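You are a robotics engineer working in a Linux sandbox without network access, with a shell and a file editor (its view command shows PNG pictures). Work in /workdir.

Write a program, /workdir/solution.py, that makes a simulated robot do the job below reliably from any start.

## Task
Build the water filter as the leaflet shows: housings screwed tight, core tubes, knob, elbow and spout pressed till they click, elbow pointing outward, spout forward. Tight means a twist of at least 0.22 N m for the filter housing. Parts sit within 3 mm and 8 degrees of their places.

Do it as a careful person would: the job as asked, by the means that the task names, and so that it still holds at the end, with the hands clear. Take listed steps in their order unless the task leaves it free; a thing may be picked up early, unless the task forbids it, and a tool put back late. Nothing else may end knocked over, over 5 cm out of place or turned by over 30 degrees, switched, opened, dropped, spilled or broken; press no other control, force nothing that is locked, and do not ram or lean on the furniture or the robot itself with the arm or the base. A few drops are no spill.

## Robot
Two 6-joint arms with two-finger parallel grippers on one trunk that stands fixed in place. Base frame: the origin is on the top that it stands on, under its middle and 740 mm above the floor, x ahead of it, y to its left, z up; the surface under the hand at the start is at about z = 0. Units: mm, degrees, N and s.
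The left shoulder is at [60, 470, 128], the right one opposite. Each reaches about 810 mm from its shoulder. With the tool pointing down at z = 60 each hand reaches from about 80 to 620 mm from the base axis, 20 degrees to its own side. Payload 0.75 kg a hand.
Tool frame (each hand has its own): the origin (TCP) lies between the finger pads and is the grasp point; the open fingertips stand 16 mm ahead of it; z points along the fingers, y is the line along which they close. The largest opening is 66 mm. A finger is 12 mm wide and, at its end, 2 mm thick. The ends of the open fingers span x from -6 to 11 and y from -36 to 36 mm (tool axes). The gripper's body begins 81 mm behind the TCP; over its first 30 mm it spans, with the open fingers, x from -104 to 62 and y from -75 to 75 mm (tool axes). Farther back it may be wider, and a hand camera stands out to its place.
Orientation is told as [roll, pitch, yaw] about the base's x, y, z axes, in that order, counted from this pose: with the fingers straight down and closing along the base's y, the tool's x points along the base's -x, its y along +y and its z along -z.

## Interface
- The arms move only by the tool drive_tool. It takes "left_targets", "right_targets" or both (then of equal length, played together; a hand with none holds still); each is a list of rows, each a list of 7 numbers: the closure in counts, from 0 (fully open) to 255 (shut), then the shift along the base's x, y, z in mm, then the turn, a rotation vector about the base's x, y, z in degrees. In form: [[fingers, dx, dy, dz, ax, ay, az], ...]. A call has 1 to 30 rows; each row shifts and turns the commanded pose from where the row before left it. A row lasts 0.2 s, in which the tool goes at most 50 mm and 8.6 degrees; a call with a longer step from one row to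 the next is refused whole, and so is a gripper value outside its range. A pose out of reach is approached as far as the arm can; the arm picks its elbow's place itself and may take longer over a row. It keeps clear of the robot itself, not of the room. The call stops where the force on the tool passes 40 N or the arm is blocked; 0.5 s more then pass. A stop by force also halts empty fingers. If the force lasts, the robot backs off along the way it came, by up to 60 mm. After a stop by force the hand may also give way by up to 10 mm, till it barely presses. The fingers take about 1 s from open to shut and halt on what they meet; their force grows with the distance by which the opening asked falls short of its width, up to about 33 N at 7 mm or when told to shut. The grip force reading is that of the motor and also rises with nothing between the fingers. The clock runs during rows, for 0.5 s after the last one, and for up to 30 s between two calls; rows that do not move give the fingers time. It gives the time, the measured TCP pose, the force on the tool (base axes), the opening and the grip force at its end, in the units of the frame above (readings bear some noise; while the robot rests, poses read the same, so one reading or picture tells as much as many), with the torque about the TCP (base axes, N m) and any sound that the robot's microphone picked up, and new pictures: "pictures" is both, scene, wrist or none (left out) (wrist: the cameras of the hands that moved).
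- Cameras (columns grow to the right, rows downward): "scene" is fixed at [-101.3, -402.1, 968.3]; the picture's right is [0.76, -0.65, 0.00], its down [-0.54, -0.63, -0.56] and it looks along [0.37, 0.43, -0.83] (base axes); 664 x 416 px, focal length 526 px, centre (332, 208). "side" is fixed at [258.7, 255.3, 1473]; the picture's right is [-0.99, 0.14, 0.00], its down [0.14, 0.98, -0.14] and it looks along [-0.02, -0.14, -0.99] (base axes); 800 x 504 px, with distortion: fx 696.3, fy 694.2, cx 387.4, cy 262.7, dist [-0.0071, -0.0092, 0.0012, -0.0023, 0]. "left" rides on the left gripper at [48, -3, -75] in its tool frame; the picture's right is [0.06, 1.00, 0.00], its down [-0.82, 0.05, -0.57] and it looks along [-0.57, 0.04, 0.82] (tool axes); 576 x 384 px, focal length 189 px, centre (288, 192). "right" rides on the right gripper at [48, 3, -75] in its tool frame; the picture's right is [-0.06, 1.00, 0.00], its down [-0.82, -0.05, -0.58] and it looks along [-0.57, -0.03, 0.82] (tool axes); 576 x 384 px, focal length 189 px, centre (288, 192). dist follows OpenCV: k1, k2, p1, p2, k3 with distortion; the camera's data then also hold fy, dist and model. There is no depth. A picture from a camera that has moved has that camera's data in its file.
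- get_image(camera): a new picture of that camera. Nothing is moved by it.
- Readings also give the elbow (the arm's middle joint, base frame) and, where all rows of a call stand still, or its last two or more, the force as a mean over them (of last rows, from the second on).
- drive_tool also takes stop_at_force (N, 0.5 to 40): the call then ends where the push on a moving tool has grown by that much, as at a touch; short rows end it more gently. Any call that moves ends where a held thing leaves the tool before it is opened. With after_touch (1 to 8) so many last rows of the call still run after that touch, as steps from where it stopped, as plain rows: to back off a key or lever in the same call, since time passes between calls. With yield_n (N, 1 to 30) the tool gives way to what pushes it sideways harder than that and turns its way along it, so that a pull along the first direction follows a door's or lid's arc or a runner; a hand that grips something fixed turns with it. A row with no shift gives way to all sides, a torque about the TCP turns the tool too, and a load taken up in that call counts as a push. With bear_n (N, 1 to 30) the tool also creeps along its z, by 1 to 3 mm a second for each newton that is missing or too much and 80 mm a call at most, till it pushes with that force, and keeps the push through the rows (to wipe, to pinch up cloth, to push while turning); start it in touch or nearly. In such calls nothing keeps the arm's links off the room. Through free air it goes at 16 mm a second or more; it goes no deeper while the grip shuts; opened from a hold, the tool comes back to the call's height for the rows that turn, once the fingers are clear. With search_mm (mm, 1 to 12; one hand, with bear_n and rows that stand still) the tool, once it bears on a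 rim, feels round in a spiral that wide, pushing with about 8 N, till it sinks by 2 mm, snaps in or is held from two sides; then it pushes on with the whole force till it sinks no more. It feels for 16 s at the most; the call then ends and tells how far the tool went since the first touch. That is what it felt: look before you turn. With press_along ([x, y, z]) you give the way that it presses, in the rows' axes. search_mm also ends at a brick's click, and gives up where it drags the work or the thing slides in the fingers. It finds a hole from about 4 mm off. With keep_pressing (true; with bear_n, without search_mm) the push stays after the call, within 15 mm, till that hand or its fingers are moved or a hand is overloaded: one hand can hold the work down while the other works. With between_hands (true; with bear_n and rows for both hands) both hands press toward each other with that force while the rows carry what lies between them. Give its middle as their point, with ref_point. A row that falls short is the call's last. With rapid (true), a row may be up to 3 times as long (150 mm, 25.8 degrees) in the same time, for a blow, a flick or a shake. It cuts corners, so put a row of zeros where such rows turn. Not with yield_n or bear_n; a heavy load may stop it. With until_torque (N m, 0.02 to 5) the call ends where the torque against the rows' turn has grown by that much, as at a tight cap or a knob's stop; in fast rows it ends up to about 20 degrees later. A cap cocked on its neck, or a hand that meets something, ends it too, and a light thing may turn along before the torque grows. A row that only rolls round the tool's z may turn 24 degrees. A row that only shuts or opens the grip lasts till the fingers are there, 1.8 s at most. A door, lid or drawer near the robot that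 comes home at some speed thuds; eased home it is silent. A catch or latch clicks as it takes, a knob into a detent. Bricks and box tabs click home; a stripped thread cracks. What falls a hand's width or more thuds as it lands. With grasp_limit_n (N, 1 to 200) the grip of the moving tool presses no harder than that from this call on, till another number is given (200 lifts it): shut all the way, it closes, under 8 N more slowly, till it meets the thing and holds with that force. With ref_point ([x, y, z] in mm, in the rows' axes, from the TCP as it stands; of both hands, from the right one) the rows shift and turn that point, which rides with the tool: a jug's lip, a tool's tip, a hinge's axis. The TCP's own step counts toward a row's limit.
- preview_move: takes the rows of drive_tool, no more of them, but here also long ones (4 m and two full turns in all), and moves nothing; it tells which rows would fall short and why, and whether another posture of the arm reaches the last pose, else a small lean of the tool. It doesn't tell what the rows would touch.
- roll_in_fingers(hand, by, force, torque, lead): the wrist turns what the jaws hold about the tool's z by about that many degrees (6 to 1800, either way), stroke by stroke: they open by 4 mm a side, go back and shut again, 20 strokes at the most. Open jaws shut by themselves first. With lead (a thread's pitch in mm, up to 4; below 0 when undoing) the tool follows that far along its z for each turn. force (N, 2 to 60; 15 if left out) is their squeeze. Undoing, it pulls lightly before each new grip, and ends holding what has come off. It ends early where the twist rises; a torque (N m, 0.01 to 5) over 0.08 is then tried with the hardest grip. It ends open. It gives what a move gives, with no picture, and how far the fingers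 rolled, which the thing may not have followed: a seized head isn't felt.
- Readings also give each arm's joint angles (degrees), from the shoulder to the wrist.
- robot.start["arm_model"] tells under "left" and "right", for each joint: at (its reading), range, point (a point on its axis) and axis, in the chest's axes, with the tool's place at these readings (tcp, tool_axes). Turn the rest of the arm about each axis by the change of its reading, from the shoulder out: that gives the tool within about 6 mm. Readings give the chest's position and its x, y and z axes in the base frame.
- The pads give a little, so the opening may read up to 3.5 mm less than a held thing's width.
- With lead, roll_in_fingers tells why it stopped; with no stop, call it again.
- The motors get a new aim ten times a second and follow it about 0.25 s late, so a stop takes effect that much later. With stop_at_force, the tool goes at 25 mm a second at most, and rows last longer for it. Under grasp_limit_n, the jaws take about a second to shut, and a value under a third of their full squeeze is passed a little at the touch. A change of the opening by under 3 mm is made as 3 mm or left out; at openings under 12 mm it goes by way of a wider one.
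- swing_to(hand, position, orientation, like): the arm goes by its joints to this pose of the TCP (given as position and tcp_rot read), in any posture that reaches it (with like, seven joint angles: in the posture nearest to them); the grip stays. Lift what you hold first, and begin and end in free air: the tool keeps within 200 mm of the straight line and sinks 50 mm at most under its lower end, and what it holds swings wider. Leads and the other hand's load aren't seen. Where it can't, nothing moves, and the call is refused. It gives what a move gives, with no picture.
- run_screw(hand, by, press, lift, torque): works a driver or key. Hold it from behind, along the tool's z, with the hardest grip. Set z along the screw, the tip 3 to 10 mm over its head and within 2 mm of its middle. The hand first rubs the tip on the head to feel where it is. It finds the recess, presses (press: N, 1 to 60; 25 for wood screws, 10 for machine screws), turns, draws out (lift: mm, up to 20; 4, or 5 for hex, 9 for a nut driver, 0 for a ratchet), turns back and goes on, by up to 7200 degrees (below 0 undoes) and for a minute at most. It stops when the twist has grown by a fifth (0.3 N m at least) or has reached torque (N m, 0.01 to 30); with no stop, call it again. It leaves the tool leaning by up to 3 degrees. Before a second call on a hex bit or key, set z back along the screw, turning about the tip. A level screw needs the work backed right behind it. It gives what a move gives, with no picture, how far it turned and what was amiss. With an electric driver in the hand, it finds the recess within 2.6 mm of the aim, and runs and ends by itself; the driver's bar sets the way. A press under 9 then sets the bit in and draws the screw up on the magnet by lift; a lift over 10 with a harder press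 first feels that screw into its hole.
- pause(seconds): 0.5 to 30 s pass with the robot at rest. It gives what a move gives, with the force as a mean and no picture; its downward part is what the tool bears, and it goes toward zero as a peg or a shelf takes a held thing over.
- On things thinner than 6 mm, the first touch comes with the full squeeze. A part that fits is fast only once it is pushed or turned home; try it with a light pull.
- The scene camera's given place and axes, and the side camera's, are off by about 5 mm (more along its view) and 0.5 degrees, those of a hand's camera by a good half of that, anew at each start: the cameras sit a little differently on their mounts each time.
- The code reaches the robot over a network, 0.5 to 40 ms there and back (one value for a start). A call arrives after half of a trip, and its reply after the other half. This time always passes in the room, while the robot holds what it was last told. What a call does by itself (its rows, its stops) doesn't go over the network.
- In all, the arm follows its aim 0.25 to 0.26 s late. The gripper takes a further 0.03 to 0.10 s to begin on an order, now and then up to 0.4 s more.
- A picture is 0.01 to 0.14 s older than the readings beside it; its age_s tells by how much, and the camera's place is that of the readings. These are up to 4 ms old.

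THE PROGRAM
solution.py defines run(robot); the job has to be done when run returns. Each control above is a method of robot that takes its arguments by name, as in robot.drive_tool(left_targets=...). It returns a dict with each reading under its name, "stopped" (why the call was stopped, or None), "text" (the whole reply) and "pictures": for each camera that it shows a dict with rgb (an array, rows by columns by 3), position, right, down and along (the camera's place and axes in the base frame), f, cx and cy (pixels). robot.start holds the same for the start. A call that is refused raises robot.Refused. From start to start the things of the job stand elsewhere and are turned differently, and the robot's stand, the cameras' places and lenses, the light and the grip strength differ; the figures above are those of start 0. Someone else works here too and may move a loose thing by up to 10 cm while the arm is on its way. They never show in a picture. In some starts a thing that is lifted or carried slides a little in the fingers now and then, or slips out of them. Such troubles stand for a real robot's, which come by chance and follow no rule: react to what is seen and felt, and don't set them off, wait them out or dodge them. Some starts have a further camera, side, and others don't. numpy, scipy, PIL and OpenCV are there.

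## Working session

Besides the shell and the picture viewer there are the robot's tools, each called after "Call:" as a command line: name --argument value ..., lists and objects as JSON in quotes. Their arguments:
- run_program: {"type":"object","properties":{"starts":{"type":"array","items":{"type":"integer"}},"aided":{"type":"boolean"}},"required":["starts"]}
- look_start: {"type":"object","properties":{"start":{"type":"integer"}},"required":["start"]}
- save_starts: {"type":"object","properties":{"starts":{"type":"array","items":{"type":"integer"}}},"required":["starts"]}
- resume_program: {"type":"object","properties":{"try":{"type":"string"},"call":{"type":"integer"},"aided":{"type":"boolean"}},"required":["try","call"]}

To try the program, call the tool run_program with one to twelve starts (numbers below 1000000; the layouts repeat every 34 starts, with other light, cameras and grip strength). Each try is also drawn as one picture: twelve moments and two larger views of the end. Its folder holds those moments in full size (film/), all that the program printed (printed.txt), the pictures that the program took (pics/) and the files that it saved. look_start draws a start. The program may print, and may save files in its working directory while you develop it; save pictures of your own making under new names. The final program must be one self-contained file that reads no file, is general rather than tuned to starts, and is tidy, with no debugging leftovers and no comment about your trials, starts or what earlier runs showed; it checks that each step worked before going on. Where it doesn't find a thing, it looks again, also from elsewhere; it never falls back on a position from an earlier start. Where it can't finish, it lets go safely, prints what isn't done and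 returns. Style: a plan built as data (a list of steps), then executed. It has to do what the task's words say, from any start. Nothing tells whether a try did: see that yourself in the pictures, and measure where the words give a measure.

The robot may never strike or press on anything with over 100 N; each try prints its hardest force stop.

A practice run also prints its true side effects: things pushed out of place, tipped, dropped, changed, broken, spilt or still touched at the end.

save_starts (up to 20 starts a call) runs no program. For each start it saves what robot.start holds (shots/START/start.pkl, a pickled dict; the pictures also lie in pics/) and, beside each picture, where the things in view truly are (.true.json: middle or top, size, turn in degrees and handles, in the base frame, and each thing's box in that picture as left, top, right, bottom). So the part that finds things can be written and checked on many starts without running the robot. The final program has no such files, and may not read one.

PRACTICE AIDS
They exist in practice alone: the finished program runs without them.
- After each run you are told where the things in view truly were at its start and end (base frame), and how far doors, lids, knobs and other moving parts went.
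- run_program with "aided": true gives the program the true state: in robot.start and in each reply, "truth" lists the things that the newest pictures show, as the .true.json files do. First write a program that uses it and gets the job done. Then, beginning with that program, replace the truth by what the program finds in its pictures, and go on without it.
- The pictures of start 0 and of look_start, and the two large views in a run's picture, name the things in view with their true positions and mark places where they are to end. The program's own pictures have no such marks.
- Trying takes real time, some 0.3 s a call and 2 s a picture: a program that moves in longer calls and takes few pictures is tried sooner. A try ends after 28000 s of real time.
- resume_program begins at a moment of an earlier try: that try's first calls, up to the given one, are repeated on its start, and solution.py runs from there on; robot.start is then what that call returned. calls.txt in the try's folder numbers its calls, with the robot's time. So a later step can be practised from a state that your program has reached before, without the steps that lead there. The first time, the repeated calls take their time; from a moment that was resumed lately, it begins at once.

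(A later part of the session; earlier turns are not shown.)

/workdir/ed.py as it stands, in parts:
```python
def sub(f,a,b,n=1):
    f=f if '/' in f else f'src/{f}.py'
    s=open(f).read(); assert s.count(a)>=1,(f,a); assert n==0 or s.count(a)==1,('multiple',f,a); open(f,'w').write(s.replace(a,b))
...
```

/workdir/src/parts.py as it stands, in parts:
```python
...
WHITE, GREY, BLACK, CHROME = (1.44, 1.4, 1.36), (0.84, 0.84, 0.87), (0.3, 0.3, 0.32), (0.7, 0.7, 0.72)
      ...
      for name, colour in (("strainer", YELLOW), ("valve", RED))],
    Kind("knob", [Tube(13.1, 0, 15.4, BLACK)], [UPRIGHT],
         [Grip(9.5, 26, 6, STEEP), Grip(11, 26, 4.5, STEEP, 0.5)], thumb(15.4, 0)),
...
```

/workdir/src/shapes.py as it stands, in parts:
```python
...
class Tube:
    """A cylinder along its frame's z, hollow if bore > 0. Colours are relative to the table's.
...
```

```bash
cd /workdir && cat src/plan.py spset.py lab.py src/dev.py
```

```text
# ---------------------------------------------------------------- choosing grasps and ways

TURNS = np.array([spun(a) for a in range(0, 360, 15)])
FAR, MARGIN, FOREARM, LONGEST = 25.0, 20.0, 43.0, 599.0


def robot_fixtures(arms):
    """The parts of the robot that stand on the table: its mast and the arms' feet."""
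    mast = [Tube(50, 0, 36, GREY), Tube(42, 36, 110, BLACK), rod((0, 0, 90), (-180, 0, 640), 26, BLACK)]
    feet = [Tube(108, 0, 16, BLACK), Tube(60, 16, 160, BLACK), Box((-200, -48, 0), (0, 48, 58), BLACK)]
    return [Body("mast", mast, np.eye(4))] + [Body("foot", feet, at(*arm.kin.shoulder[:2])) for arm in arms]


def placed(poses, spheres):
    """The middles of a set of spheres, for each of many poses."""
    return spheres[:, :3] @ poses[:, :3, :3].transpose(0, 2, 1) + poses[:, None, :3, 3]


def clearances(bodies, poses, spheres, arm=None):
    """For each pose of a set of spheres, and of the forearm of an arm that has its tool there, the least distance
    (up to FAR) from the table and from each body. What is only vaguely known never counts as touched."""
    points, sizes = placed(poses, spheres), spheres[:, 3]
    if arm:
        elbow, wrist = arm.kin.elbow(arm.kin.inverse(poses)), poses[:, :3, 3] - poses[:, :3, 2] * arm.kin.hand
        points = np.hstack([points, elbow[:, None] + np.linspace(0, 0.9, 10)[:, None] * (wrist - elbow)[:, None]])
        sizes = np.r_[sizes, np.full(10, FOREARM)]
    flat, radii = points.reshape(-1, 3), np.tile(sizes, len(poses))
    least = [np.minimum((points[..., 2] - sizes).min(1), FAR)]
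    for body in bodies:
        away = flat - apply(body.T, body.centre)
        near = np.flatnonzero(np.einsum("ij,ij->i", away, away) < (body.reach + radii + FAR) ** 2)
        if len(near):
            gaps = np.full(len(flat), FAR)
            gaps[near] = np.minimum(body.gap(flat[near], FAR + radii[near]) - radii[near], FAR)
            least.append(np.maximum(gaps.reshape(len(poses), -1).min(1), -np.inf if isinstance(body, Body) else 1.0))
    return np.array(least).T


def shoulder_room(arm, poses):
    """About how far the hand is from the space round its shoulder that the robot keeps free."""
    return np.linalg.norm(poses[..., :3, 3] - 70 * poses[..., :3, 2] - np.r_[arm.kin.shoulder[:2], 60], axis=-1) - 180


def self_clearance(arm, poses, q):
    """How far the hand stays from its own arm and shoulder."""
    spheres = hand_spheres(FULL_OPENING)[-20:-3]
    points, elbow = placed(poses, spheres), arm.kin.elbow(q)
    wrist = poses[:, :3, 3] - poses[:, :3, 2] * arm.kin.hand
    least = np.maximum(shoulder_room(arm, poses), 0.4 * shoulder_room(arm, poses) + 15)
    for a, b in ((elbow, 0.2 * elbow + 0.8 * wrist), (arm.kin.shoulder + 0 * elbow, elbow)):
        along, to = (b - a)[:, None], points - a[:, None]
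        share = np.clip(np.sum(to * along, -1) / np.sum(along * along, -1), 0, 1)
        least = np.minimum(least, (np.linalg.norm(to - share[..., None] * along, axis=-1) - spheres[:, 3] - 30).min(1))
    return least


class Grasps:
    """All ways to hold a kind of part: tool poses in its frame, by class (grip and tilt) and by turn about its axis."""

    def __init__(self, kind, grips):
        self.classes = [(grip, tilt) for grip in grips for tilt in grip.tilts]
        self.tools = np.array([TURNS @ hand_pose((0, grip.aside, grip.height), 0, tilt) @ at(-PAD_X, 0, grip.depth - FINGERTIP)
                               for grip, tilt in self.classes])
        itself = Body(kind.name, kind.solids, at(0, 0, 1000))
        self.cost = np.full(self.tools.shape[:2], np.inf)
        for row, (grip, _) in enumerate(self.classes):
            self.cost[row, clearances([itself], itself.T @ self.tools[row], hand_spheres(grip.width + 2)).min(1) > 0.3] = grip.cost


def approach_opening(grip):
    return min(grip.width + 16, FULL_OPENING)


def release_opening(grip):
    return min(grip.width + 10, FULL_OPENING)


def pose_costs(arm, tools, opening, rise, bodies, slack=0.0, slope=0.0):
    """What it costs an arm to stand at each tool pose and that much above it; infinite where it can't,
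    even with its limits eased by slack (mm and degrees). The fingers have to close about level, or up to a slope."""
    raised = at(0, 0, rise) @ tools
    q, above = arm.kin.inverse(tools), arm.kin.inverse(raised)
    tilt = np.degrees(np.arccos(np.clip(-tools[:, 2, 2], -1, 1)))
    level = (tilt < 96 + slack) & (np.abs(tools[:, 2, 1]) < 0.13 + 0.03 * slack + slope)
    good = np.flatnonzero(arm.allows(q, slack) & arm.allows(above, 2 * slack) & level)
    cost = np.full(len(tools), np.inf)
    if len(good):
        q, above, tilt = q[good], above[good], tilt[good]
        gaps = clearances(bodies, tools[good], hand_spheres(opening), arm)
        own = np.minimum(self_clearance(arm, tools[good], q), self_clearance(arm, raised[good], above))
        price = (tilt / 35) ** 2 + np.sum(2 * np.clip(1 - gaps[:, 1:] / 10, 0, 1) ** 2, axis=1)
        price += (np.maximum(46 - above[:, 2], 0) / 10) ** 2 + (np.maximum(30 - q[:, 4], 0) / 12) ** 2
        price += (np.maximum(tools[good, 2, :3] @ arm.mount[:3, 2] + 0.55, 0) / 0.4) ** 2
        price += (q[:, 3] / 70) ** 2 + 0.3 * (q[:, 5] / 120) ** 2 + 4 * np.clip(1 - own / 25, 0, 1) ** 2
        price += np.maximum(20 - shoulder_room(arm, tools[good]), 0) / 6
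        for T in arm.shunned:
            alike = np.einsum("nij,ij->n", tools[good, :3, :3], T[:3, :3]) > 2.85
            price += 4 * (alike & (np.linalg.norm(tools[good, :3, 3] - T[:3, 3], axis=1) < 25))
        cost[good] = np.where((gaps.min(1) > 0.8 - slack) & (own > 3 - slack), price, np.inf)
    return cost


def grasp_costs(arm, kind, T, opening, rise, bodies):
    """The cost of each of a kind's grasps, with the part at T."""
    grasps, costs = kind.grasps, np.full(kind.grasps.cost.shape, np.inf)
    for grip in T[2, 2] < 0.6 and [grip for grip in kind.grips if grip.lying] or kind.grips:
        rows = [k for k, (other, _) in enumerate(grasps.classes) if other is grip]
        usable = np.isfinite(grasps.cost[rows])
        some = np.full(usable.shape, np.inf)
        slope = np.hypot(*T[:2, 2]) if T[2, 2] > 0.85 else 0.0
        some[usable] = pose_costs(arm, T @ grasps.tools[rows][usable], opening(grip), rise, bodies, slope=slope)
        costs[rows] = some
    return costs


@dataclass
class Transfer:
    """A way to take a part, and where to put it down first if it can't go straight to its place."""
    cost: float
    arm: Arm
    part: Part
    grasp: tuple
    stopover: np.ndarray


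class Ways:
    """For each arm and grasp of a part: what it costs to take it, and to get it to its place from there on."""

    def __init__(self, arms, part, take, leave):
        self.arms, self.part, self.take = arms, part, take + part.kind.grasps.cost
        self.leave, self.over, self.stopovers = self.leaving(leave), np.zeros(leave.shape, int), [None]

    def leaving(self, costs):
        """A round part may be left with any turn."""
        return np.broadcast_to(costs.min(2, keepdims=True), costs.shape) if self.part.kind.round else costs

    def widen(self, stopovers):
        """Also allow for putting the part down at one of these poses and taking it anew."""
        known = self.leave + self.part.kind.grasps.cost
        for T, costs in stopovers:
            onward = self.leaving(costs) + (costs + known).min() + 2
            self.over[onward < self.leave] = len(self.stopovers)
            self.leave = np.minimum(self.leave, onward)
            self.stopovers.append(T)

    def bar(self, transfer):
        self.take[(self.arms.index(transfer.arm), *transfer.grasp)] = np.inf

    def best(self):
        total = self.take + self.leave
        index = np.unravel_index(total.argmin(), total.shape)
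        return Transfer(total[index], self.arms[index[0]], self.part, index[1:], self.stopovers[self.over[index]])


def part_spheres(part):
    """Spheres that cover a part, in its own frame."""
    spheres = []
    for solid in part.solids:
        size = min(solid.radius, 9.0)
        for z in np.linspace(solid.z0, solid.z1, int((solid.z1 - solid.z0) / 14) + 2):
            ring = TURNS[::3, :3, 0] * (solid.radius - 0.5 * size) + z * EZ if solid.radius > 9 else [z * EZ]
            spheres += [(*p, 0.7 * size) for p in apply(solid.frame, ring)]
    return np.array(spheres)


def lowest(part, T):
    """The height of a part's lowest point at a pose."""
    return min(apply(T @ solid.frame, solid.outline(np.zeros(3), 4.0)[0])[:, 2].min() for solid in part.solids)


def lifted(arm, q, level):
    """The joint pose with the tool raised to a level: drawn in if the arm is too short, and leant if the wrist can't bend so far."""
    T = arm.kin.forward(q)
    if T[2, 3] >= level:
        return q
    T[2, 3] = level
    wrist = apply(T, (0, 0, -arm.kin.hand)) - arm.kin.shoulder
    T[:2, 3] += min(np.sqrt(max(LONGEST ** 2 - wrist[2] ** 2, 0)) - np.hypot(*wrist[:2]), 0) * unit(wrist[:2])
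    return arm.within(arm.kin.inverse(T))


def between(arm, a, b, step=38.0):
    """Joint poses from a to b, at most a row apart."""
    shares = np.linspace(0, 1, 9)
    poses = [arm.kin.forward(a + (b - a) * s) for s in shares]
    steps = np.array([difference(B, A) for A, B in zip(poses, poses[1:])])
    count = int(8 * max(np.linalg.norm(steps[:, :3], axis=1).max() / step, np.linalg.norm(steps[:, 3:], axis=1).max() / 7.6)) + 1
    return [a + (b - a) * k / count for k in range(1, count + 1)]


def arch(arm, start, end, level, detour, steps):
    """Joint poses straight up from start to a level, across by way of a detour's poses, and straight down to end."""
    def climb(q, step):
        low = arm.kin.forward(q)[2, 3]
        return [q] + [lifted(arm, q, z) for z in np.linspace(low, level, int(np.ceil(max(level - low, 0) / step)) + 1)[1:]]

    up, down = climb(start, steps[0]), climb(end, steps[2])[::-1]
    corners = [up[-1], *detour, down[0]]
    return np.array(up + [q for a, b in zip(corners, corners[1:]) for q in between(arm, a, b, steps[1])] + down[1:])


def crowding(arm, path, bodies, spheres):
    """How much a way through joint poses lacks of its margin to things; near its ends less is asked."""
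    poses = np.array([arm.kin.forward(q) for q in path])
    gaps = np.c_[clearances(bodies, poses, spheres, arm), self_clearance(arm, poses, path)]
    away = np.linalg.norm(poses[:, None, :3, 3] - poses[[0, -1], :3, 3], axis=2)
    wanted = np.minimum((gaps[[0, -1]] + 0.25 * np.maximum(away[..., None] - 20, 0) - 2).min(1), MARGIN)
    return np.sum(np.maximum(wanted - gaps, 0) ** 2 * (1 + 9 * (gaps < 3)))


def route(arm, goal, bodies):
    """A way to a tool pose: up as far as is needed, across (by a detour, if need be), and down."""
    start, end = arm.q, arm.kin.inverse(goal)
    spheres = hand_spheres(max(arm.width, FULL_OPENING * (1 - arm.closure / 255)))
    if arm.part:
        held = part_spheres(arm.part)
        spheres = np.vstack([spheres, np.c_[apply(arm.carried, held[:, :3]), held[:, 3]]])
    if np.linalg.norm(goal[:2, 3] - arm.T[:2, 3]) > 120:
        bodies = bodies + [Body("loose things", [Box((-900, -900, 0), (900, 900, 60), GREY)], np.eye(4))]
    levels, chance, options = np.arange(min(arm.T[2, 3], goal[2, 3], 400), 420, 20), np.random.default_rng(0), []
    for attempt, level in enumerate([*levels, *chance.choice(levels, 60)]):
        detour, price = [], 0.05 * level
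        if attempt >= len(levels):
            halfway = (lifted(arm, start, level) + lifted(arm, end, level)) / 2
            detour = [arm.within(halfway + chance.normal((0, -10, 0, 0, 0, 0), (15, 12, 20, 25, 20, 30)))]
            price = 60 + 0.3 * arm.kin.forward(detour[0])[2, 3]
        options.append((crowding(arm, arch(arm, start, end, level, detour, (18, 18, 18)), bodies, spheres), price, level, detour))
        if min(option[0] for option in options) <= (300 if attempt + 1 >= len(levels) else 0):
            break
    lack, _, level, detour = min(options, key=lambda option: option[0] + option[1])
    if lack > 30 or detour: trace("route", round(lack), len(options), round(level), len(detour))  # dbg
    return list(arch(arm, start, end, level, detour, (30, 38, 25))[1:])


def backed_off(tool, part, clear):
    """A tool pose drawn back and up until its fingers are clear of a part by so much."""
    poses = np.array([at(*unit(EZ - tool[:3, 2]) * way) @ tool for way in range(6, 160, 2)])
    return poses[np.argmax(clearances([part], poses, hand_spheres(0)).min(1) >= clear)]
"""episodes for the spout finder (exec after lab.py)"""
def load_survey(run):
    D=pickle.load(open(f'v/sv_{run}.pkl','rb'));j=Job(Replay(rundir(run)));j.base.T,j.rack.T,j.leaflet.T=D['base'],D['rack'],D['leaflet']
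    j.parts=[Part(KINDS[n],T) for n,T in D['parts']];S=Surroundings.__new__(Surroundings);S.__dict__=D['sur'];j.surroundings=[S,Body('b',[leaflet_back()],j.leaflet.T)]
    V=[]
    for im,us,T,f,mid,wh in D['views']:
        v=View.__new__(View);v.image,v.usable,v.T,v.f,v.middle,v.white=im.astype('f4'),us,T,f,mid,wh;V.append(v)
    return j,V
def spout_after(run,n):
    """pose at the last confirm before the next grip"""
    S=[s for s in snaps(run) if s['tag']=='confirm' and s['n']>=n and s['parts'][s['part']][0]=='spout']
    s=next(b for a,b in zip(S,S[1:]) if b['n']==a['n']+1 and b['reach']==3)
    return s['parts'][s['part']][1]
def load_near(run,calls):
    s=max((s for s in snaps(run) if s['n']<=calls[0]),key=lambda s:s['n']);j,arm,_=restore(run,s);R=_R[run][0]
    for a in j.arms: a.part=None
    j.parts=[p for p in j.parts if p.name!='spout'];j.surroundings=load_survey(run)[0].surroundings;V=[]
    for c in calls:
        for (i,cam) in R.files:
            if i==c:
                for a in j.arms: a.reply=R.get(c)
                V.append(j.view(cam,R.get(c)))
    return j,V
SURVEYS={'018_start13':0,'018_start7':0,'019_start0':0,'019_start1':0,'019_start11':760,'019_start18':745,'019_start23':0,'019_start27':None,'019_start3':0,'019_start33':0,'019_start4':727,'019_start5':0,'019_start8':0,'019_start9':0}
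NEAR=[('019_start4',range(765,770),'stand',(131.5,149.5)),('019_start3',range(848,853),'stand',(436,-2)),('019_start3',range(713,716),738,None),('019_start3',range(735,739),738,None),
      ('019_start3',range(767,770),769,None),('019_start11',range(759,761),760,None),('019_start18',range(742,746),745,None),('019_start4',range(718,720),727,None),
      ('019_start4',range(713,718),None,(457,68)),('019_start4',range(773,777),None,(407,244)),('019_start4',range(798,802),None,(458,-24)),('019_start3',range(869,873),None,(633,-275)),
      ('019_start18',range(716,720),None,(629,-188)),('019_start11',range(723,727),None,(629,-221))]
"""offline: exec(open('lab.py').read())"""
import build,sys,os,json,glob
exec(compile(build.source(),'built','exec'))
open('built','w').write(build.source())
exec(open('src/dv.py').read())
from truth import things
def shot(s): return pickle.load(open(f'shots/{s}/start.pkl','rb'))
def rundir(r):
    if isinstance(r,int): r=f'{r:03d}'
    g=sorted(glob.glob(f'runs/{r}*')); return g[0]
class Done(BaseException): pass
class Replay:
    class Refused(Exception): pass
    def __init__(s,d,upto=10**9):
        s.d=d;s.L=pickle.load(open(d+'/log.pkl','rb'));s.i=0;s.upto=upto;s.files={}
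        F={}
        for f in sorted(glob.glob(d+'/pics/*.png'),key=lambda f:int(os.path.basename(f).split('_')[0])): F.setdefault(os.path.basename(f)[:-4].split('_')[1],[]).append(f)
        for i,(n,k,r,t) in enumerate(s.L):
            for c in (r.get('pictures') or {}): s.files[i,c]=F[c].pop(0)
        s.start=s.get(0)
    def get(s,i):
        r=dict(s.L[i][2])
        if r.get('pictures'): r['pictures']={c:{**p,'rgb':cv2.imread(s.files[i,c])[:,:,::-1]} for c,p in r['pictures'].items()}
        return r
    def __getattr__(s,n):
        def g(**k):
            s.i+=1;_T['n']=s.i
            if s.i>=len(s.L) or s.i>s.upto: raise Done()
            if s.L[s.i][0]!=n: print('DIVERGED',s.i,n,s.L[s.i][0]); raise Done()
            if 'refused' in s.L[s.i][2]: raise s.Refused(s.L[s.i][2]['refused'])
            return s.get(s.i)
        return g
def rgb8(im,gain=150): return np.clip(np.nan_to_num(im[:,:,::-1])*gain,0,255).astype('uint8')
def zoom(v,p,r_mm,bodies=(),others=(),size=260,gain=140):
    p=np.array(p,float);uv=v.project(p);r=v.f/max(apply(inv(v.T),p)[2],20)*r_mm;k=size/2/r
    im=np.clip(cv2.warpAffine(v.image[:,:,::-1]*(0.6+.4*v.usable[...,None]).astype('f4'),np.array([[k,0,size/2-uv[0]*k],[0,k,size/2-uv[1]*k]]),(size,size),flags=cv2.INTER_CUBIC)*gain,0,255).astype('uint8')
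    for b in bodies:
        e=Edges(v,b,[o for o in list(bodies)+list(others) if o is not b])
        if not len(e): continue
        e.match(b.T,1.5);ok=(e.weight>.2)&(abs(e.misses(b.T))<1.2)
        for q,o in zip((v.project(apply(b.T,e.points))-uv)*k+size/2,ok): cv2.circle(im,(int(q[0]*8),int(q[1]*8)),7,(0,255,0) if o else (0,0,255),-1,cv2.LINE_AA,3)
    return im
def jobfor(s):
    j=Job(Replay(rundir(SURV[s])));S=Surroundings.__new__(Surroundings);P,j.base.T,j.rack.T,j.leaflet.T,S.__dict__=pickle.load(open(f"v/found{s}.pkl","rb"));j.surroundings=[S,Body("b",[leaflet_back()],j.leaflet.T)];j.parts=[Part(KINDS[n],T) for n,T in P];return j
def surveyed(run):
    f=f'v/sv_{run}.pkl'
    j=Job(Replay(rundir(run)));V=j.survey()
    return j,V
SURV={0:'010_start0',6:'010_start6',10:'010_start10',13:'010_start13',18:'010_start18',23:'010_start23',27:'010_start27',30:'010_start30',2:'012_start2',9:'012_start9'}
def snaps(run): return pickle.load(open(rundir(run)+'/snaps.pkl','rb'))
_R={}
def restore(run,s):
    """job, arm, view at a snapshot"""
    if run not in _R: R=Replay(rundir(run));_R[run]=(R,Job(R))
    R,j=_R[run];j.white=s['white'];j.base.T,j.rack.T,j.leaflet.T=s['base'].copy(),s['rack'],s['leaflet']
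    j.parts=[Part(KINDS[n],T.copy()) for n,T,_ in s['parts']]
    for p,(_,_,seat) in zip(j.parts,s['parts']): p.seat=seat
    for a,o,m,r in zip(j.arms,s['offset'],s['mount'],s['reply']): a.offset,a.mount,a.reply,a.part=o,m,r,None
    arm=next(a for a in j.arms if a.hand==s['hand'])
    if s['held']: k,g,arm.pinch,arm.carried=s['held'];arm.part=j.parts[k];arm.grip=Grip(**{f:g[f] for f in g if f in Grip.__dataclass_fields__})
    n=max(i for i,c in R.files if c==arm.hand and i<=s['n']);arm.reply=R.get(n)
    return j,arm,j.view(arm.hand,arm.reply)


import pickle, time, traceback
np.set_printoptions(precision=2, suppress=True, linewidth=220)
_T = {'lines': [], 'n': 0, 't0': time.time(), 'echo': False, 'cpu': time.process_time()}
def trace(*a):
    s = f"[{_T['n']}] " + ' '.join(f'{x:.2f}' if isinstance(x, (float, np.floating)) else str(x) for x in a)
    _T['lines'].append(s)
    if _T['echo']: print(s)
_T['snaps'] = []
def keep(tag, j, arm, **k):
    _T['snaps'].append(dict(tag=tag, n=_T['n'], hand=arm.hand, offset=[a.offset.copy() for a in j.arms], mount=[a.mount.copy() for a in j.arms], white=dict(j.white),
          reply=[{k: v for k, v in a.reply.items() if k not in ('pictures', 'text')} for a in j.arms], base=j.base.T.copy(), rack=j.rack.T.copy(), leaflet=j.leaflet.T.copy(),
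          parts=[(p.name, p.T.copy(), p.seat) for p in j.parts], held=None if arm.part is None else (j.parts.index(arm.part), arm.grip.__dict__, arm.pinch, arm.carried), **k))
def _skipping(job, to_do):
    step = to_do[0]
    trace("STEP", step.what)
    try: job.perform(step)
    except Failure as trouble:
        print("NOT DONE", step.what, trouble); trace("NOT DONE", step.what, trouble); job.leave(); _T['bad'] = _T.get('bad', 0) + 1
        if _T['bad'] > 2: to_do[1:] = []
    to_do.pop(0); return True
Job.skipping = _skipping
class Rec:
    def __init__(s, robot):
        s.robot = robot; s.start = robot.start; s.Refused = robot.Refused; s.log = [('start', {}, s.strip(robot.start), time.time())]
    def strip(s, r):
        r = dict(r)
        if r.get('pictures'): r['pictures'] = {c: {k: v for k, v in p.items() if k != 'rgb'} for c, p in r['pictures'].items()}
        return r
    def __getattr__(s, n):
        f = getattr(s.robot, n)
        def g(**k):
            _T['n'] += 1
            try: r = f(**k)
            except s.Refused as e:
                s.log.append((n, k, {'refused': str(e)}, time.time())); raise
            s.log.append((n, k, s.strip(r), time.time())); return r
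        return g
    def save(s):
        pickle.dump(s.log, open('log.pkl', 'wb')); pickle.dump(_T['snaps'], open('snaps.pkl', 'wb')); open('trace.txt', 'w').write('\n'.join(_T['lines']) + '\n')
_plain_run = globals().get('run')
def main(robot): _plain_run(robot)
def run(robot):
    rec = Rec(robot)
    try: main(rec)
    except Exception: print(traceback.format_exc()[-900:]); trace(traceback.format_exc())
    finally:
        print('calls', _T['n'], 'real', int(time.time() - _T['t0']), 'cpu', int(time.process_time() - _T['cpu'])); rec.save()
```

```bash
cd /workdir && cat ed.py t43.py t47.py t55.py tr.sh && ls runs | tail -30
```

```text
def sub(f,a,b,n=1):
    f=f if '/' in f else f'src/{f}.py'
    s=open(f).read(); assert s.count(a)>=1,(f,a); assert n==0 or s.count(a)==1,('multiple',f,a); open(f,'w').write(s.replace(a,b))
def cut(f,a,b,new):
    """replace from the start of a up to (not including) b"""
    f=f if '/' in f else f'src/{f}.py'
    s=open(f).read(); assert s.count(a)==1,(f,a,s.count(a)); i=s.index(a); k=len(s) if b is None else s.index(b,i+len(a)); open(f,'w').write(s[:i]+new+s[k:])
"""t43.py kind 'solids expr' ... : first held fit after gripping: firm score, free fit along the line of sight"""
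exec(open('lab.py').read())
name=sys.argv[1];S=[]
for run in sorted(os.path.basename(r) for r in glob.glob('runs/01[89]_*')):
    tr=open(rundir(run)+'/trace.txt').read().split('\n');grip={int(l[1:l.index(']')])+1 for l in tr if '] gripped' in l}
    for s in snaps(run):
        if s['tag']=='held' and s['parts'][s['held'][0]][0]==name and s['n'] in grip: S.append((run,s))
for expr in sys.argv[2:] or ['KINDS[name].solids']:
    print(expr);rows=[]
    for run,s in S:
        j,arm,v=restore(run,s);p=arm.part;p.solids=eval(expr);c=arm.carried.copy()
        los=unit(apply(c,p.centre)-arm.mount[:3,3]);side=np.cross(EY,los);best=None
        for d in (-3,0,3):
            T,a,n=fit([v],p.moved(arm.T@c),j.things(),np.array([1.5,.7,4,.4,.6]),begin=np.array([0,0,d,0,0.]),widths=(3,2,1.5,1.5),place=lambda x:arm.T@nudged(c,np.r_[x[0]*side+x[1]*EY+x[2]*los,x[3],x[4],0],arm.pinch))
            e=difference(inv(arm.T)@T,c,arm.pinch)
            if best is None or a/(n+20)>best[0]: best=(a/(n+20),e[:3]@side,e[:3]@los,n)
        j.see_held(arm,v);l=_T['lines'][-1];tilt=np.degrees(np.arctan2(c[0,2],-c[2,2]))
        rows.append(best)
        if len(sys.argv)<=3: print(run,s['n'],int(tilt),np.array(best),' '.join(l.split()[4:]))
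        rows[-1]+=('SLID' in l,)
    R=np.array(rows,float);print('  mean',R.mean(0),'std',R.std(0))
"""t47.py kind runs : heights at entering and pressing"""
import re,sys,glob
kind=sys.argv[1]
for d in sorted(sum((glob.glob(f'runs/{r}*') for r in sys.argv[2:]),[])):
    L=open(d+'/trace.txt').read().split('\n');out=None
    for l in L:
        m=re.match(r'\[(\d+)\] (\w+)(.*)',l)
        if not m: continue
        n,w,rest=m.groups();v=re.search(r'\[([^\]]*)\]',rest)
        if w=='held': last=('S' if 'SLID' in rest else '')+rest.split('[')[0].split()[-1]
        if w=='rubbed': rub=locals().get('rub','')+'r'
        if w=='enter':
            if out: print(out);out=None
            if kind in rest: out=f"{d[5:]:12} {n:4} held {last:6} {locals().get('rub',''):2} in {float(v.group(1).split()[2]):5.1f} |"
            rub=''
        elif out and w=='pressed': out+=f" {rest.split()[0]}:{float(v.group(1).split()[2]):.1f}"+('*' if 'snap' in rest else '')
        elif out and w in('TROUBLE','STEP'): print(out,rest[-22:] if w=='TROUBLE' else '');out=None
    if out: print(out)
"""aiming bias: lateral offset at the click, along / across the way the fingers' x points; new = with the present held fit"""
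exec(open('lab.py').read());import re
for kind in sys.argv[1].split(','):
    rows=[]
    for run in sorted(os.path.basename(r) for p in sys.argv[2:] for r in glob.glob(f'runs/{p}*')):
        L=open(rundir(run)+'/trace.txt').read().split('\n');S={s['n']:s for s in snaps(run) if s['tag']=='held'};h=None
        for l in L:
            m=re.match(r'\[(\d+)\] (\w+)',l)
            if not m: continue
            if m[2]=='held': h=int(m[1]) if kind in l else None;hl=l
            if m[2] in('STEP','TROUBLE'): h=None
            if m[2]=='pressed' and 'snap' in l and h in S:
                d=np.array(re.search(r'\[([^\]]*)\]',l[7:])[1].split(),float);j,arm,v=restore(run,S[h]);c=arm.carried.copy()
                V=[np.array(x.split(),float) for x in re.findall(r'\[([^\]]*)\]',hl[7:])];e=V[1] if 'SLID' in hl else V[0];old=nudged(c,e,arm.pinch)
                j.see_held(arm,v);new=arm.T[:3,:3]@(arm.carried[:3,3]-old[:3,3])
                a=unit(np.cross(arm.T[:3,1],EZ));a*=np.sign(a@(arm.T[:3,3]-v.eye));b=np.cross(EZ,a)
                sc=float(_T["lines"][-1].split("[")[1].split()[-1]);rows.append((sc,d[:3]@a,d[:3]@b,d[2],(d[:3]+new)@a,(d[:3]+new)@b,d[2]+new[2],angle(arm.T[:3,2],-EZ)));h=None
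                if kind!='tube': print(run,m[1],np.array(rows[-1]))
    R=np.array(rows);print(kind,len(R),'mean',R.mean(0),'std',R.std(0))
#!/bin/bash
# tr.sh run [from] [to] [width]
grep -v -E "sighting|calibrated|discover|mount|\] turn |\] rack " runs/$1/trace.txt | awk -v a=${2:-0} -v b=${3:-99999} -F'[][]' '$2>=a && $2<=b' | sed -E 's/  +/ /g; s/\[ /[/g' | cut -c1-${4:-330}
016_start13
016_start2
016_start23
016_start30
017_start0
017_start1
017_start13
017_start18
017_start23
017_start27
017_start3
017_start33
017_start4
017_start5
017_start7
017_start9
018_start13
018_start7
019_start0
019_start1
019_start11
019_start18
019_start23
019_start27
019_start3
019_start33
019_start4
019_start5
019_start8
019_start9
```

```bash
cd /workdir && python - <<'E'
from ed import *
sub('parts','[Tube(13.1, 0, 15.4, BLACK)]','[Tube(12.95, 0, 15.4, BLACK, creases=False)]')
E
(timeout 500 python t43.py strainer '[Tube(7.85,0,16,YELLOW,creases=False)]' '[Tube(7.6,0,16,YELLOW,creases=False)]' '[Tube(7.45,0,16,YELLOW,creases=False)]' > v/o1.txt 2>&1 &  timeout 500 python t43.py valve '[Tube(7.85,0,16,RED,creases=False)]' '[Tube(7.6,0,16,RED,creases=False)]' '[Tube(7.45,0,16,RED,creases=False)]' > v/o2.txt 2>&1; wait); cat v/o1.txt v/o2.txt; python t47.py knob 018 019; python t47.py elbow 018 019;  python t47.py spout 018 019
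```

```text
[Tube(7.85,0,16,YELLOW,creases=False)]
  mean [ 0.43 -0.09  1.81 23.7   0.25] std [0.08 0.33 1.77 2.35 0.43]
[Tube(7.6,0,16,YELLOW,creases=False)]
  mean [ 0.43  0.03  0.75 23.95  0.15] std [0.07 0.32 1.6  2.48 0.36]
[Tube(7.45,0,16,YELLOW,creases=False)]
  mean [ 0.44  0.1  -0.05 23.9   0.05] std [0.07 0.3  1.65 2.32 0.22]
[Tube(7.85,0,16,RED,creases=False)]
  mean [ 0.54 -0.07  0.18 23.61  0.  ] std [0.04 0.26 0.67 3.45 0.  ]
[Tube(7.6,0,16,RED,creases=False)]
  mean [ 0.54 -0.04 -1.77 23.78  0.  ] std [0.03 0.25 0.64 3.17 0.  ]
[Tube(7.45,0,16,RED,creases=False)]
  mean [ 0.54 -0.03 -2.94 23.78  0.28] std [0.03 0.25 0.66 3.41 0.45]
018_start13  701  held 0.65      in  36.3 | 6:32.8 6:30.4 6:29.4* 
018_start7   577  held 0.65   r  in  33.1 | 6:31.6 6:30.9 10:29.8* 
019_start0   755  held 0.66      in  34.3 | 6:30.9 6:30.7 10:29.8* 
019_start1   601  held 0.51   r  in  35.1 | 6:30.9 6:29.3* 
019_start11  659  held 0.62      in  36.1 | 6:35.1 10:33.7 10:31.8 10:31.5 14:31.3 18:30.6* 
019_start18  668  held 0.63      in  35.2 | 6:31.7 6:30.3*  not where it had been
019_start23  763  held S0.53     in  34.5 | 6:31.5 6:30.4* 
019_start27  633  held 0.50      in  36.1 | 6:34.5 6:34.3 10:32.0 10:31.9 14:31.2 oes not go on straight
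019_start27  661  held 0.38   r  in  38.8 | 6:38.6 10:30.1 10:29.0 14:28.8 oes not go on straight
019_start27  679  held 0.34   r  in  38.7 | 6:32.1 6:31.7 10:31.2 14:29.8 14:29.5 oes not go on straight
019_start27  704  held 0.41   r  in  37.8 | 6:37.4 10:29.4 10:29.2 14:29.1 oes not go on straight
019_start3   676  held 0.67      in  33.4 | 6:31.1 6:30.9 10:30.8 14:29.3* 
019_start33  850  held 0.66   r  in  31.7 | 6:31.4 10:29.3* 
019_start4   619  held S0.44     in  35.6 | 6:34.3 6:34.0 10:28.2 10:28.2 14:25.2 oes not go on straight
019_start5   625  held 0.65   r  in  32.5 | 6:30.7 6:30.6 10:29.7* 
019_start8   626  held 0.52      in  34.4 | 6:33.9 10:33.3 14:32.0 14:31.8 oes not go on straight
019_start8   640  held 0.63      in  35.2 | 6:34.0 6:32.2 6:31.3 10:31.1 14:30.2* 
019_start9   626  held 0.58      in  35.8 | 6:35.5 10:34.8 14:28.9 14:28.1 oes not go on straight
019_start9   643  held S0.32  r  in  39.9 | 6:38.4 6:32.3 6:31.8 10:31.7 14:31.3 18:29.3 18:29.3 s now the measured one
019_start9   662  held 0.56      in  36.8 | 6:30.8 6:29.8 10:29.7 14:29.6 18:30.0 s now the measured one
019_start9   679  held 0.54      in  35.7 | 6:30.4 6:29.7 10:29.6 14:29.5 18:29.9 s now the measured one
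019_start9   695  held 0.54      in  36.5 | 6:36.2 10:29.8 10:29.7 14:29.6 oes not go on straight
018_start13  722  held 0.28      in  52.7 | 6:50.9 6:50.8 10:50.0* 
018_start7   594  held 0.37      in  51.8 | 6:49.5 6:49.0 10:48.1* 
019_start0   778  held 0.40      in  51.0 | 6:49.3* 
019_start1   622  held 0.38      in  51.8 | 6:49.9 6:49.7 10:48.6* 
019_start11  698  held 0.38      in  52.1 | 6:50.4 6:49.3* 
019_start18  695  held 0.38   r  in  51.0 | 6:49.2* 
019_start23  804  held 0.45      in  52.2 | 6:49.4* 
019_start3   696  held 0.43      in  51.0 | 6:49.5* 
019_start33  872  held 0.31      in  51.2 | 6:48.8* 
019_start4   687  held 0.36      in  51.8 | 6:50.2 6:50.1 10:49.4* 
019_start5   661  held 0.27      in  52.4 | 6:49.5 6:49.6 10:48.6* 
019_start8   662  held 0.37      in  52.2 | 6:49.8 6:49.6 10:48.7* 
019_start9   747  held 0.44      in  52.5 | 6:49.5* 
018_start13  785  held 0.63      in  51.2 | 6:48.3*
018_start7   659  held 0.62      in  51.7 | 6:49.7 6:49.1*
019_start0   813  held S0.47  r  in  51.0 | 6:49.1*
019_start1   672  held 0.73      in  51.4 | 6:50.5 10:49.4*
019_start11  792  held 0.68      in  51.9 | 6:49.3*
019_start18  781  held 0.70      in  53.1 | 6:53.0 10:52.7 14:48.0 14:47.0 oes not go on straight
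019_start18  796  held S0.35  r  in  51.1 | 6:48.7 6:48.6 10:45.2*
019_start23  878  held 0.52      in  52.4 | 6:50.7 6:50.7 10:49.2*
019_start3   806  held 0.75   rr in  53.8 | 6:53.5 10:53.3 14:51.9 14:50.7 14:50.5 18:45.8 oes not go on straight
019_start3   828  held 0.49      in  53.6 | 6:53.2 10:51.7 10:51.3 14:46.9 oes not go on straight
019_start33  922  held S0.43     in  52.8 | 6:48.5 6:47.9 10:46.5*
019_start5   698  held 0.71      in  51.5 | 6:49.1*
019_start8   698  held 0.49      in  52.5 | 6:47.6 6:47.5 10:46.7*
019_start9   783  held 0.77      in  51.7 | 6:49.4*
```

```bash
cd /workdir && ./tr.sh 019_start23 0 200 210 | grep -v -E "settle|sink|resync|\] base " | head -70; cat runs/019_start23/printed.txt
```

```text
[28] STEP sediment seal ring
[29] choose sediment seal ring left 1.99 3.70 0 6 [257.11 328.91 16.87] None
[31] confirm ring 0.53 [-3.35 1.27 -1.65 -0.01 0.05 -0. ] [0.53 0.5 ] 
[32] confirm ring 0.50 [0.19 -1.1 -2.5 0.06 0.06 -0. ] [0.5 0.5] 
[33] gripped 4.30 32.50 [-0.49 -1.43 0.43 0.14 0.34 -0.08]
[34] held ring 4.30 0.41 [-0.27 0.16 0.24 0.36 -0.03 -0.93] 0.49 [-0.55 -0.09 0.4 1.26 -7.01 -0.37]
[35] held ring 4.30 0.41 [0.15 -0.16 0.13 2.08 -0.18 0.37] 0.53 [-0.09 -0.06 1.89 3.87 -3.28 0.18]
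[42] enter ring [0.72 0.63 43.31 -0.61 0.23 0.02]
[44] opened [2.52 0.5 0.49]
[45] FITTED sediment seal ring 0.79 [-0.67 1.01 -1.61 -0.58 0.72 -0.02] [0.78 0.79 0.75 0.37 0.74 0.42 0.17 0.33 0.36 0.18 0.13 0.5 ]
[45] STEP carbon seal ring
[46] choose carbon seal ring left 2.29 3.70 0 6 [351.3 327.39 15.49] None
[47] confirm ring 0.46 [-2.56 -1.27 -0.95 0.06 0.06 -0. ] [0.46 0.45 0.35] 
[48] confirm ring 0.47 [-0.09 -0.46 -1.39 0.06 0.04 -0. ] [0.47 0.47 0.23] 
[49] gripped 4.30 33.40 [-0.24 -0.38 1.27 -0.22 0.05 0.71]
[50] held ring 4.30 0.38 [0.03 0.3 0.36 0.13 -0.07 0.05] 0.42 [-0.1 0.16 0.86 1.8 -3.69 -0.02]
[51] held ring 4.30 0.47 [0.04 -0.45 -0.13 1.38 -0.08 0.17] 0.51 [0.01 -0.42 0.24 1.83 -1.24 0.22]
[56] rubbed 2.00 [1.38 -1.12 42.08 0.14 0.18 -0.61]
[56] enter ring [1.38 -1.12 42.08 0.14 0.18 -0.61]
[58] opened [5.63 1.21 0.17]
[59] FITTED carbon seal ring 0.54 [-2.31 -0.65 7.09 2.41 1.48 0.3 ] [0.42 0.54 0.54 0.52 0.53 0.44 0.41 0.38 0.27 0.5 0.48 0.37]
[70] pressed 6 [0.3 -1.11 29.35 -0.11 -0.13 -0.01] [-0.6, -6.3, 17.8] 
[71] pressed 10 [0.22 -0.87 29.14 -0. -0.23 -0.22] [-0.4, -9.0, 24.7] 
[71] tamped carbon seal ring [0.22 -0.87 29.14 -0. -0.23 -0.22]
[73] FITTED carbon seal ring 0.63 [-0.53 -1.21 7.23 1.47 0.58 0.09] [0.63 0.59 0.59 0.63 0.58 0.62 0.53 0.36 0.47 0.44 0.6 0.58]
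[85] pressed 6 [-1.22 0.07 29.07 0.16 0.16 0.38] [-0.4, 11.8, 17.6] 
[86] pressed 10 [-1.05 -0.16 28.83 0.16 -0.04 0.37] [-0.1, 14.6, 26.1] 
[86] tamped carbon seal ring [-1.05 -0.16 28.83 0.16 -0.04 0.37]
[88] FITTED carbon seal ring 0.76 [0.48 0.22 5.99 15.94 0.38 0.19] [0.56 0.65 0.62 0.58 0.51 0.44 0.28 0.59 0.67 0.75 0.76 0.47]
[88] TROUBLE carbon seal ring the ring does not go home
[93] choose carbon seal ring left 8.29 3.70 -30 6 [162.74 332.96 15.91] [0. 0. 1. 360. 135. 0.]
[94] confirm ring 0.72 [-4.21 0.43 -1.67 0.06 -0.02 0. ] [0.72 0.71] 
[95] confirm ring 0.62 [0.03 -0.52 -1.49 0.02 0.02 -0. ] [0.62 0.62] 
[96] gripped 4.80 33.00 [-0.75 -0.51 1.61 -0.02 -0.01 -0. ]
[97] held ring 4.80 0.64 [-0.83 0.02 -0.01 1.17 -0.08 -2.21] 0.58 [-0.77 -0.33 0.77 0.17 -6.82 -0.38]
[98] held ring 4.60 0.50 [0.08 -0.23 0.1 -0.65 -0.02 0.64] 0.50 [1.69 -0.15 -0.5 -1.85 -7.2 -0.24]
[105] stood [2.3 0.2 1.88 -0.03 0.13 0.34]
[107] opened [0.2 0. 0.2]
[108] confirm ring 0.73 [2.08 -0.16 -1.28 0.04 -0.05 0. ] [0.73 0.72] 
[108] choose carbon seal ring left 1.38 3.70 0 6 [367.72 134.86 0. ] None
[109] confirm ring 0.72 [0.13 0.61 -0.75 0.02 -0.02 -0. ] [0.72 0.72] 
[110] confirm ring 0.72 [-0.77 -0.62 -1.55 0.04 0.03 -0. ] [0.72 0.72] 
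[112] gripped 4.30 33.40 [0.23 -1.06 1.03 0.03 -0.2 0.43]
[113] held ring 4.30 SLID 0.40 [0.34 0.05 0.21 1.63 0.12 1.28] 0.59 [0.98 -0.05 1.76 2.23 -7.25 -0.19]
[114] held ring 4.30 0.51 [-0.02 -0.11 -0.05 -0.44 0.07 -0.22] 0.48 [-0.02 -0.12 0.29 -1.02 2.99 -0.12]
[119] enter ring [0.35 -0.58 43.13 -0.05 -0.18 -0.18]
[121] opened [4.63 -0.79 1. ]
[122] FITTED carbon seal ring 0.79 [-0.04 0.32 8.58 0.9 -0.75 -0.01] [0.48 0.76 0.77 0.79 0.71 0.38 0.39 0.28 0.35 0.35 0.56 0.42]
[130] pressed 6 [0.99 -0.36 34.87 -0.32 -0.41 0.14] [-1.6, 4.3, 10.3] 
[131] pressed 10 [0.99 -0.26 34.77 -0.32 -0.41 0.14] [0.3, -5.8, 20.9] 
[131] tamped carbon seal ring [0.99 -0.26 34.77 -0.32 -0.41 0.14]
[133] FITTED carbon seal ring 0.82 [0.23 0.09 5.27 0.02 0.41 0.05] [0.11 0.82 0.82 0.81 0.7 0.72 0.56 0.73 0.71 0.5 0.66 0.54]
[133] TROUBLE carbon seal ring no hand can press the ring
[137] FITTED carbon seal ring 0.85 [0.08 -0.39 4.38 0.07 -0.21 -0.06] [0.54 0.68 0.85 0.83 0.79 0.79 0.81 0.63 0.62 0.67 0.59 0.66]
[137] TROUBLE carbon seal ring no hand can press the ring
[141] FITTED carbon seal ring 0.85 [0.05 -0.3 5.47 0.2 -0.4 -0.1 ] [0.54 0.6 0.84 0.85 0.79 0.82 0.81 0.59 0.6 0.66 0.48 0.64]
[141] TROUBLE carbon seal ring no hand can press the ring
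[145] FITTED carbon seal ring 0.85 [0.04 -0.35 5.34 0.06 -0.53 -0.13] [0.52 0.66 0.84 0.85 0.76 0.81 0.8 0.65 0.62 0.62 0.59 0.67]
[145] TROUBLE carbon seal ring no hand can press the ring
[149] FITTED carbon seal ring 0.83 [0.09 -0.31 5.47 0.12 -0.53 -0.06] [0.54 0.66 0.8 0.83 0.79 0.81 0.79 0.65 0.64 0.64 0.54 0.67]
[149] TROUBLE carbon seal ring no hand can press the ring
[153] FITTED carbon seal ring 0.83 [0.14 -0.38 4.74 0.11 -0.05 -0.05] [0.54 0.59 0.83 0.83 0.78 0.83 0.8 0.64 0.65 0.67 0.49 0.68]
[153] TROUBLE carbon seal ring no hand can press the ring
[155] NOT DONE carbon seal ring no hand can press the ring
[156] STEP mineral seal ring
[156] TROUBLE mineral seal ring there is no way to bring the ring to its place
[171] TROUBLE mineral seal ring no ring is to be seen
[186] TROUBLE mineral seal ring no ring is to be seen
TROUBLE 88 carbon seal ring the ring does not go home
TROUBLE 133 carbon seal ring no hand can press the ring
TROUBLE 137 carbon seal ring no hand can press the ring
TROUBLE 141 carbon seal ring no hand can press the ring
TROUBLE 145 carbon seal ring no hand can press the ring
TROUBLE 149 carbon seal ring no hand can press the ring
TROUBLE 153 carbon seal ring no hand can press the ring
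NOT DONE carbon seal ring no hand can press the ring
TROUBLE 156 mineral seal ring there is no way to bring the ring to its place
TROUBLE 171 mineral seal ring no ring is to be seen
TROUBLE 186 mineral seal ring no ring is to be seen
TROUBLE 201 mineral seal ring no ring is to be seen
TROUBLE 216 mineral seal ring no ring is to be seen
TROUBLE 231 mineral seal ring no ring is to be seen
TROUBLE 246 mineral seal ring no ring is to be seen
NOT DONE mineral seal ring no ring is to be seen
TROUBLE 838 spout the base was not where it had been
TROUBLE 845 spout the base was not where it had been
TROUBLE 852 spout the base was not where it had been
spout turn 0.4
calls 887 real 2541 cpu 143
```

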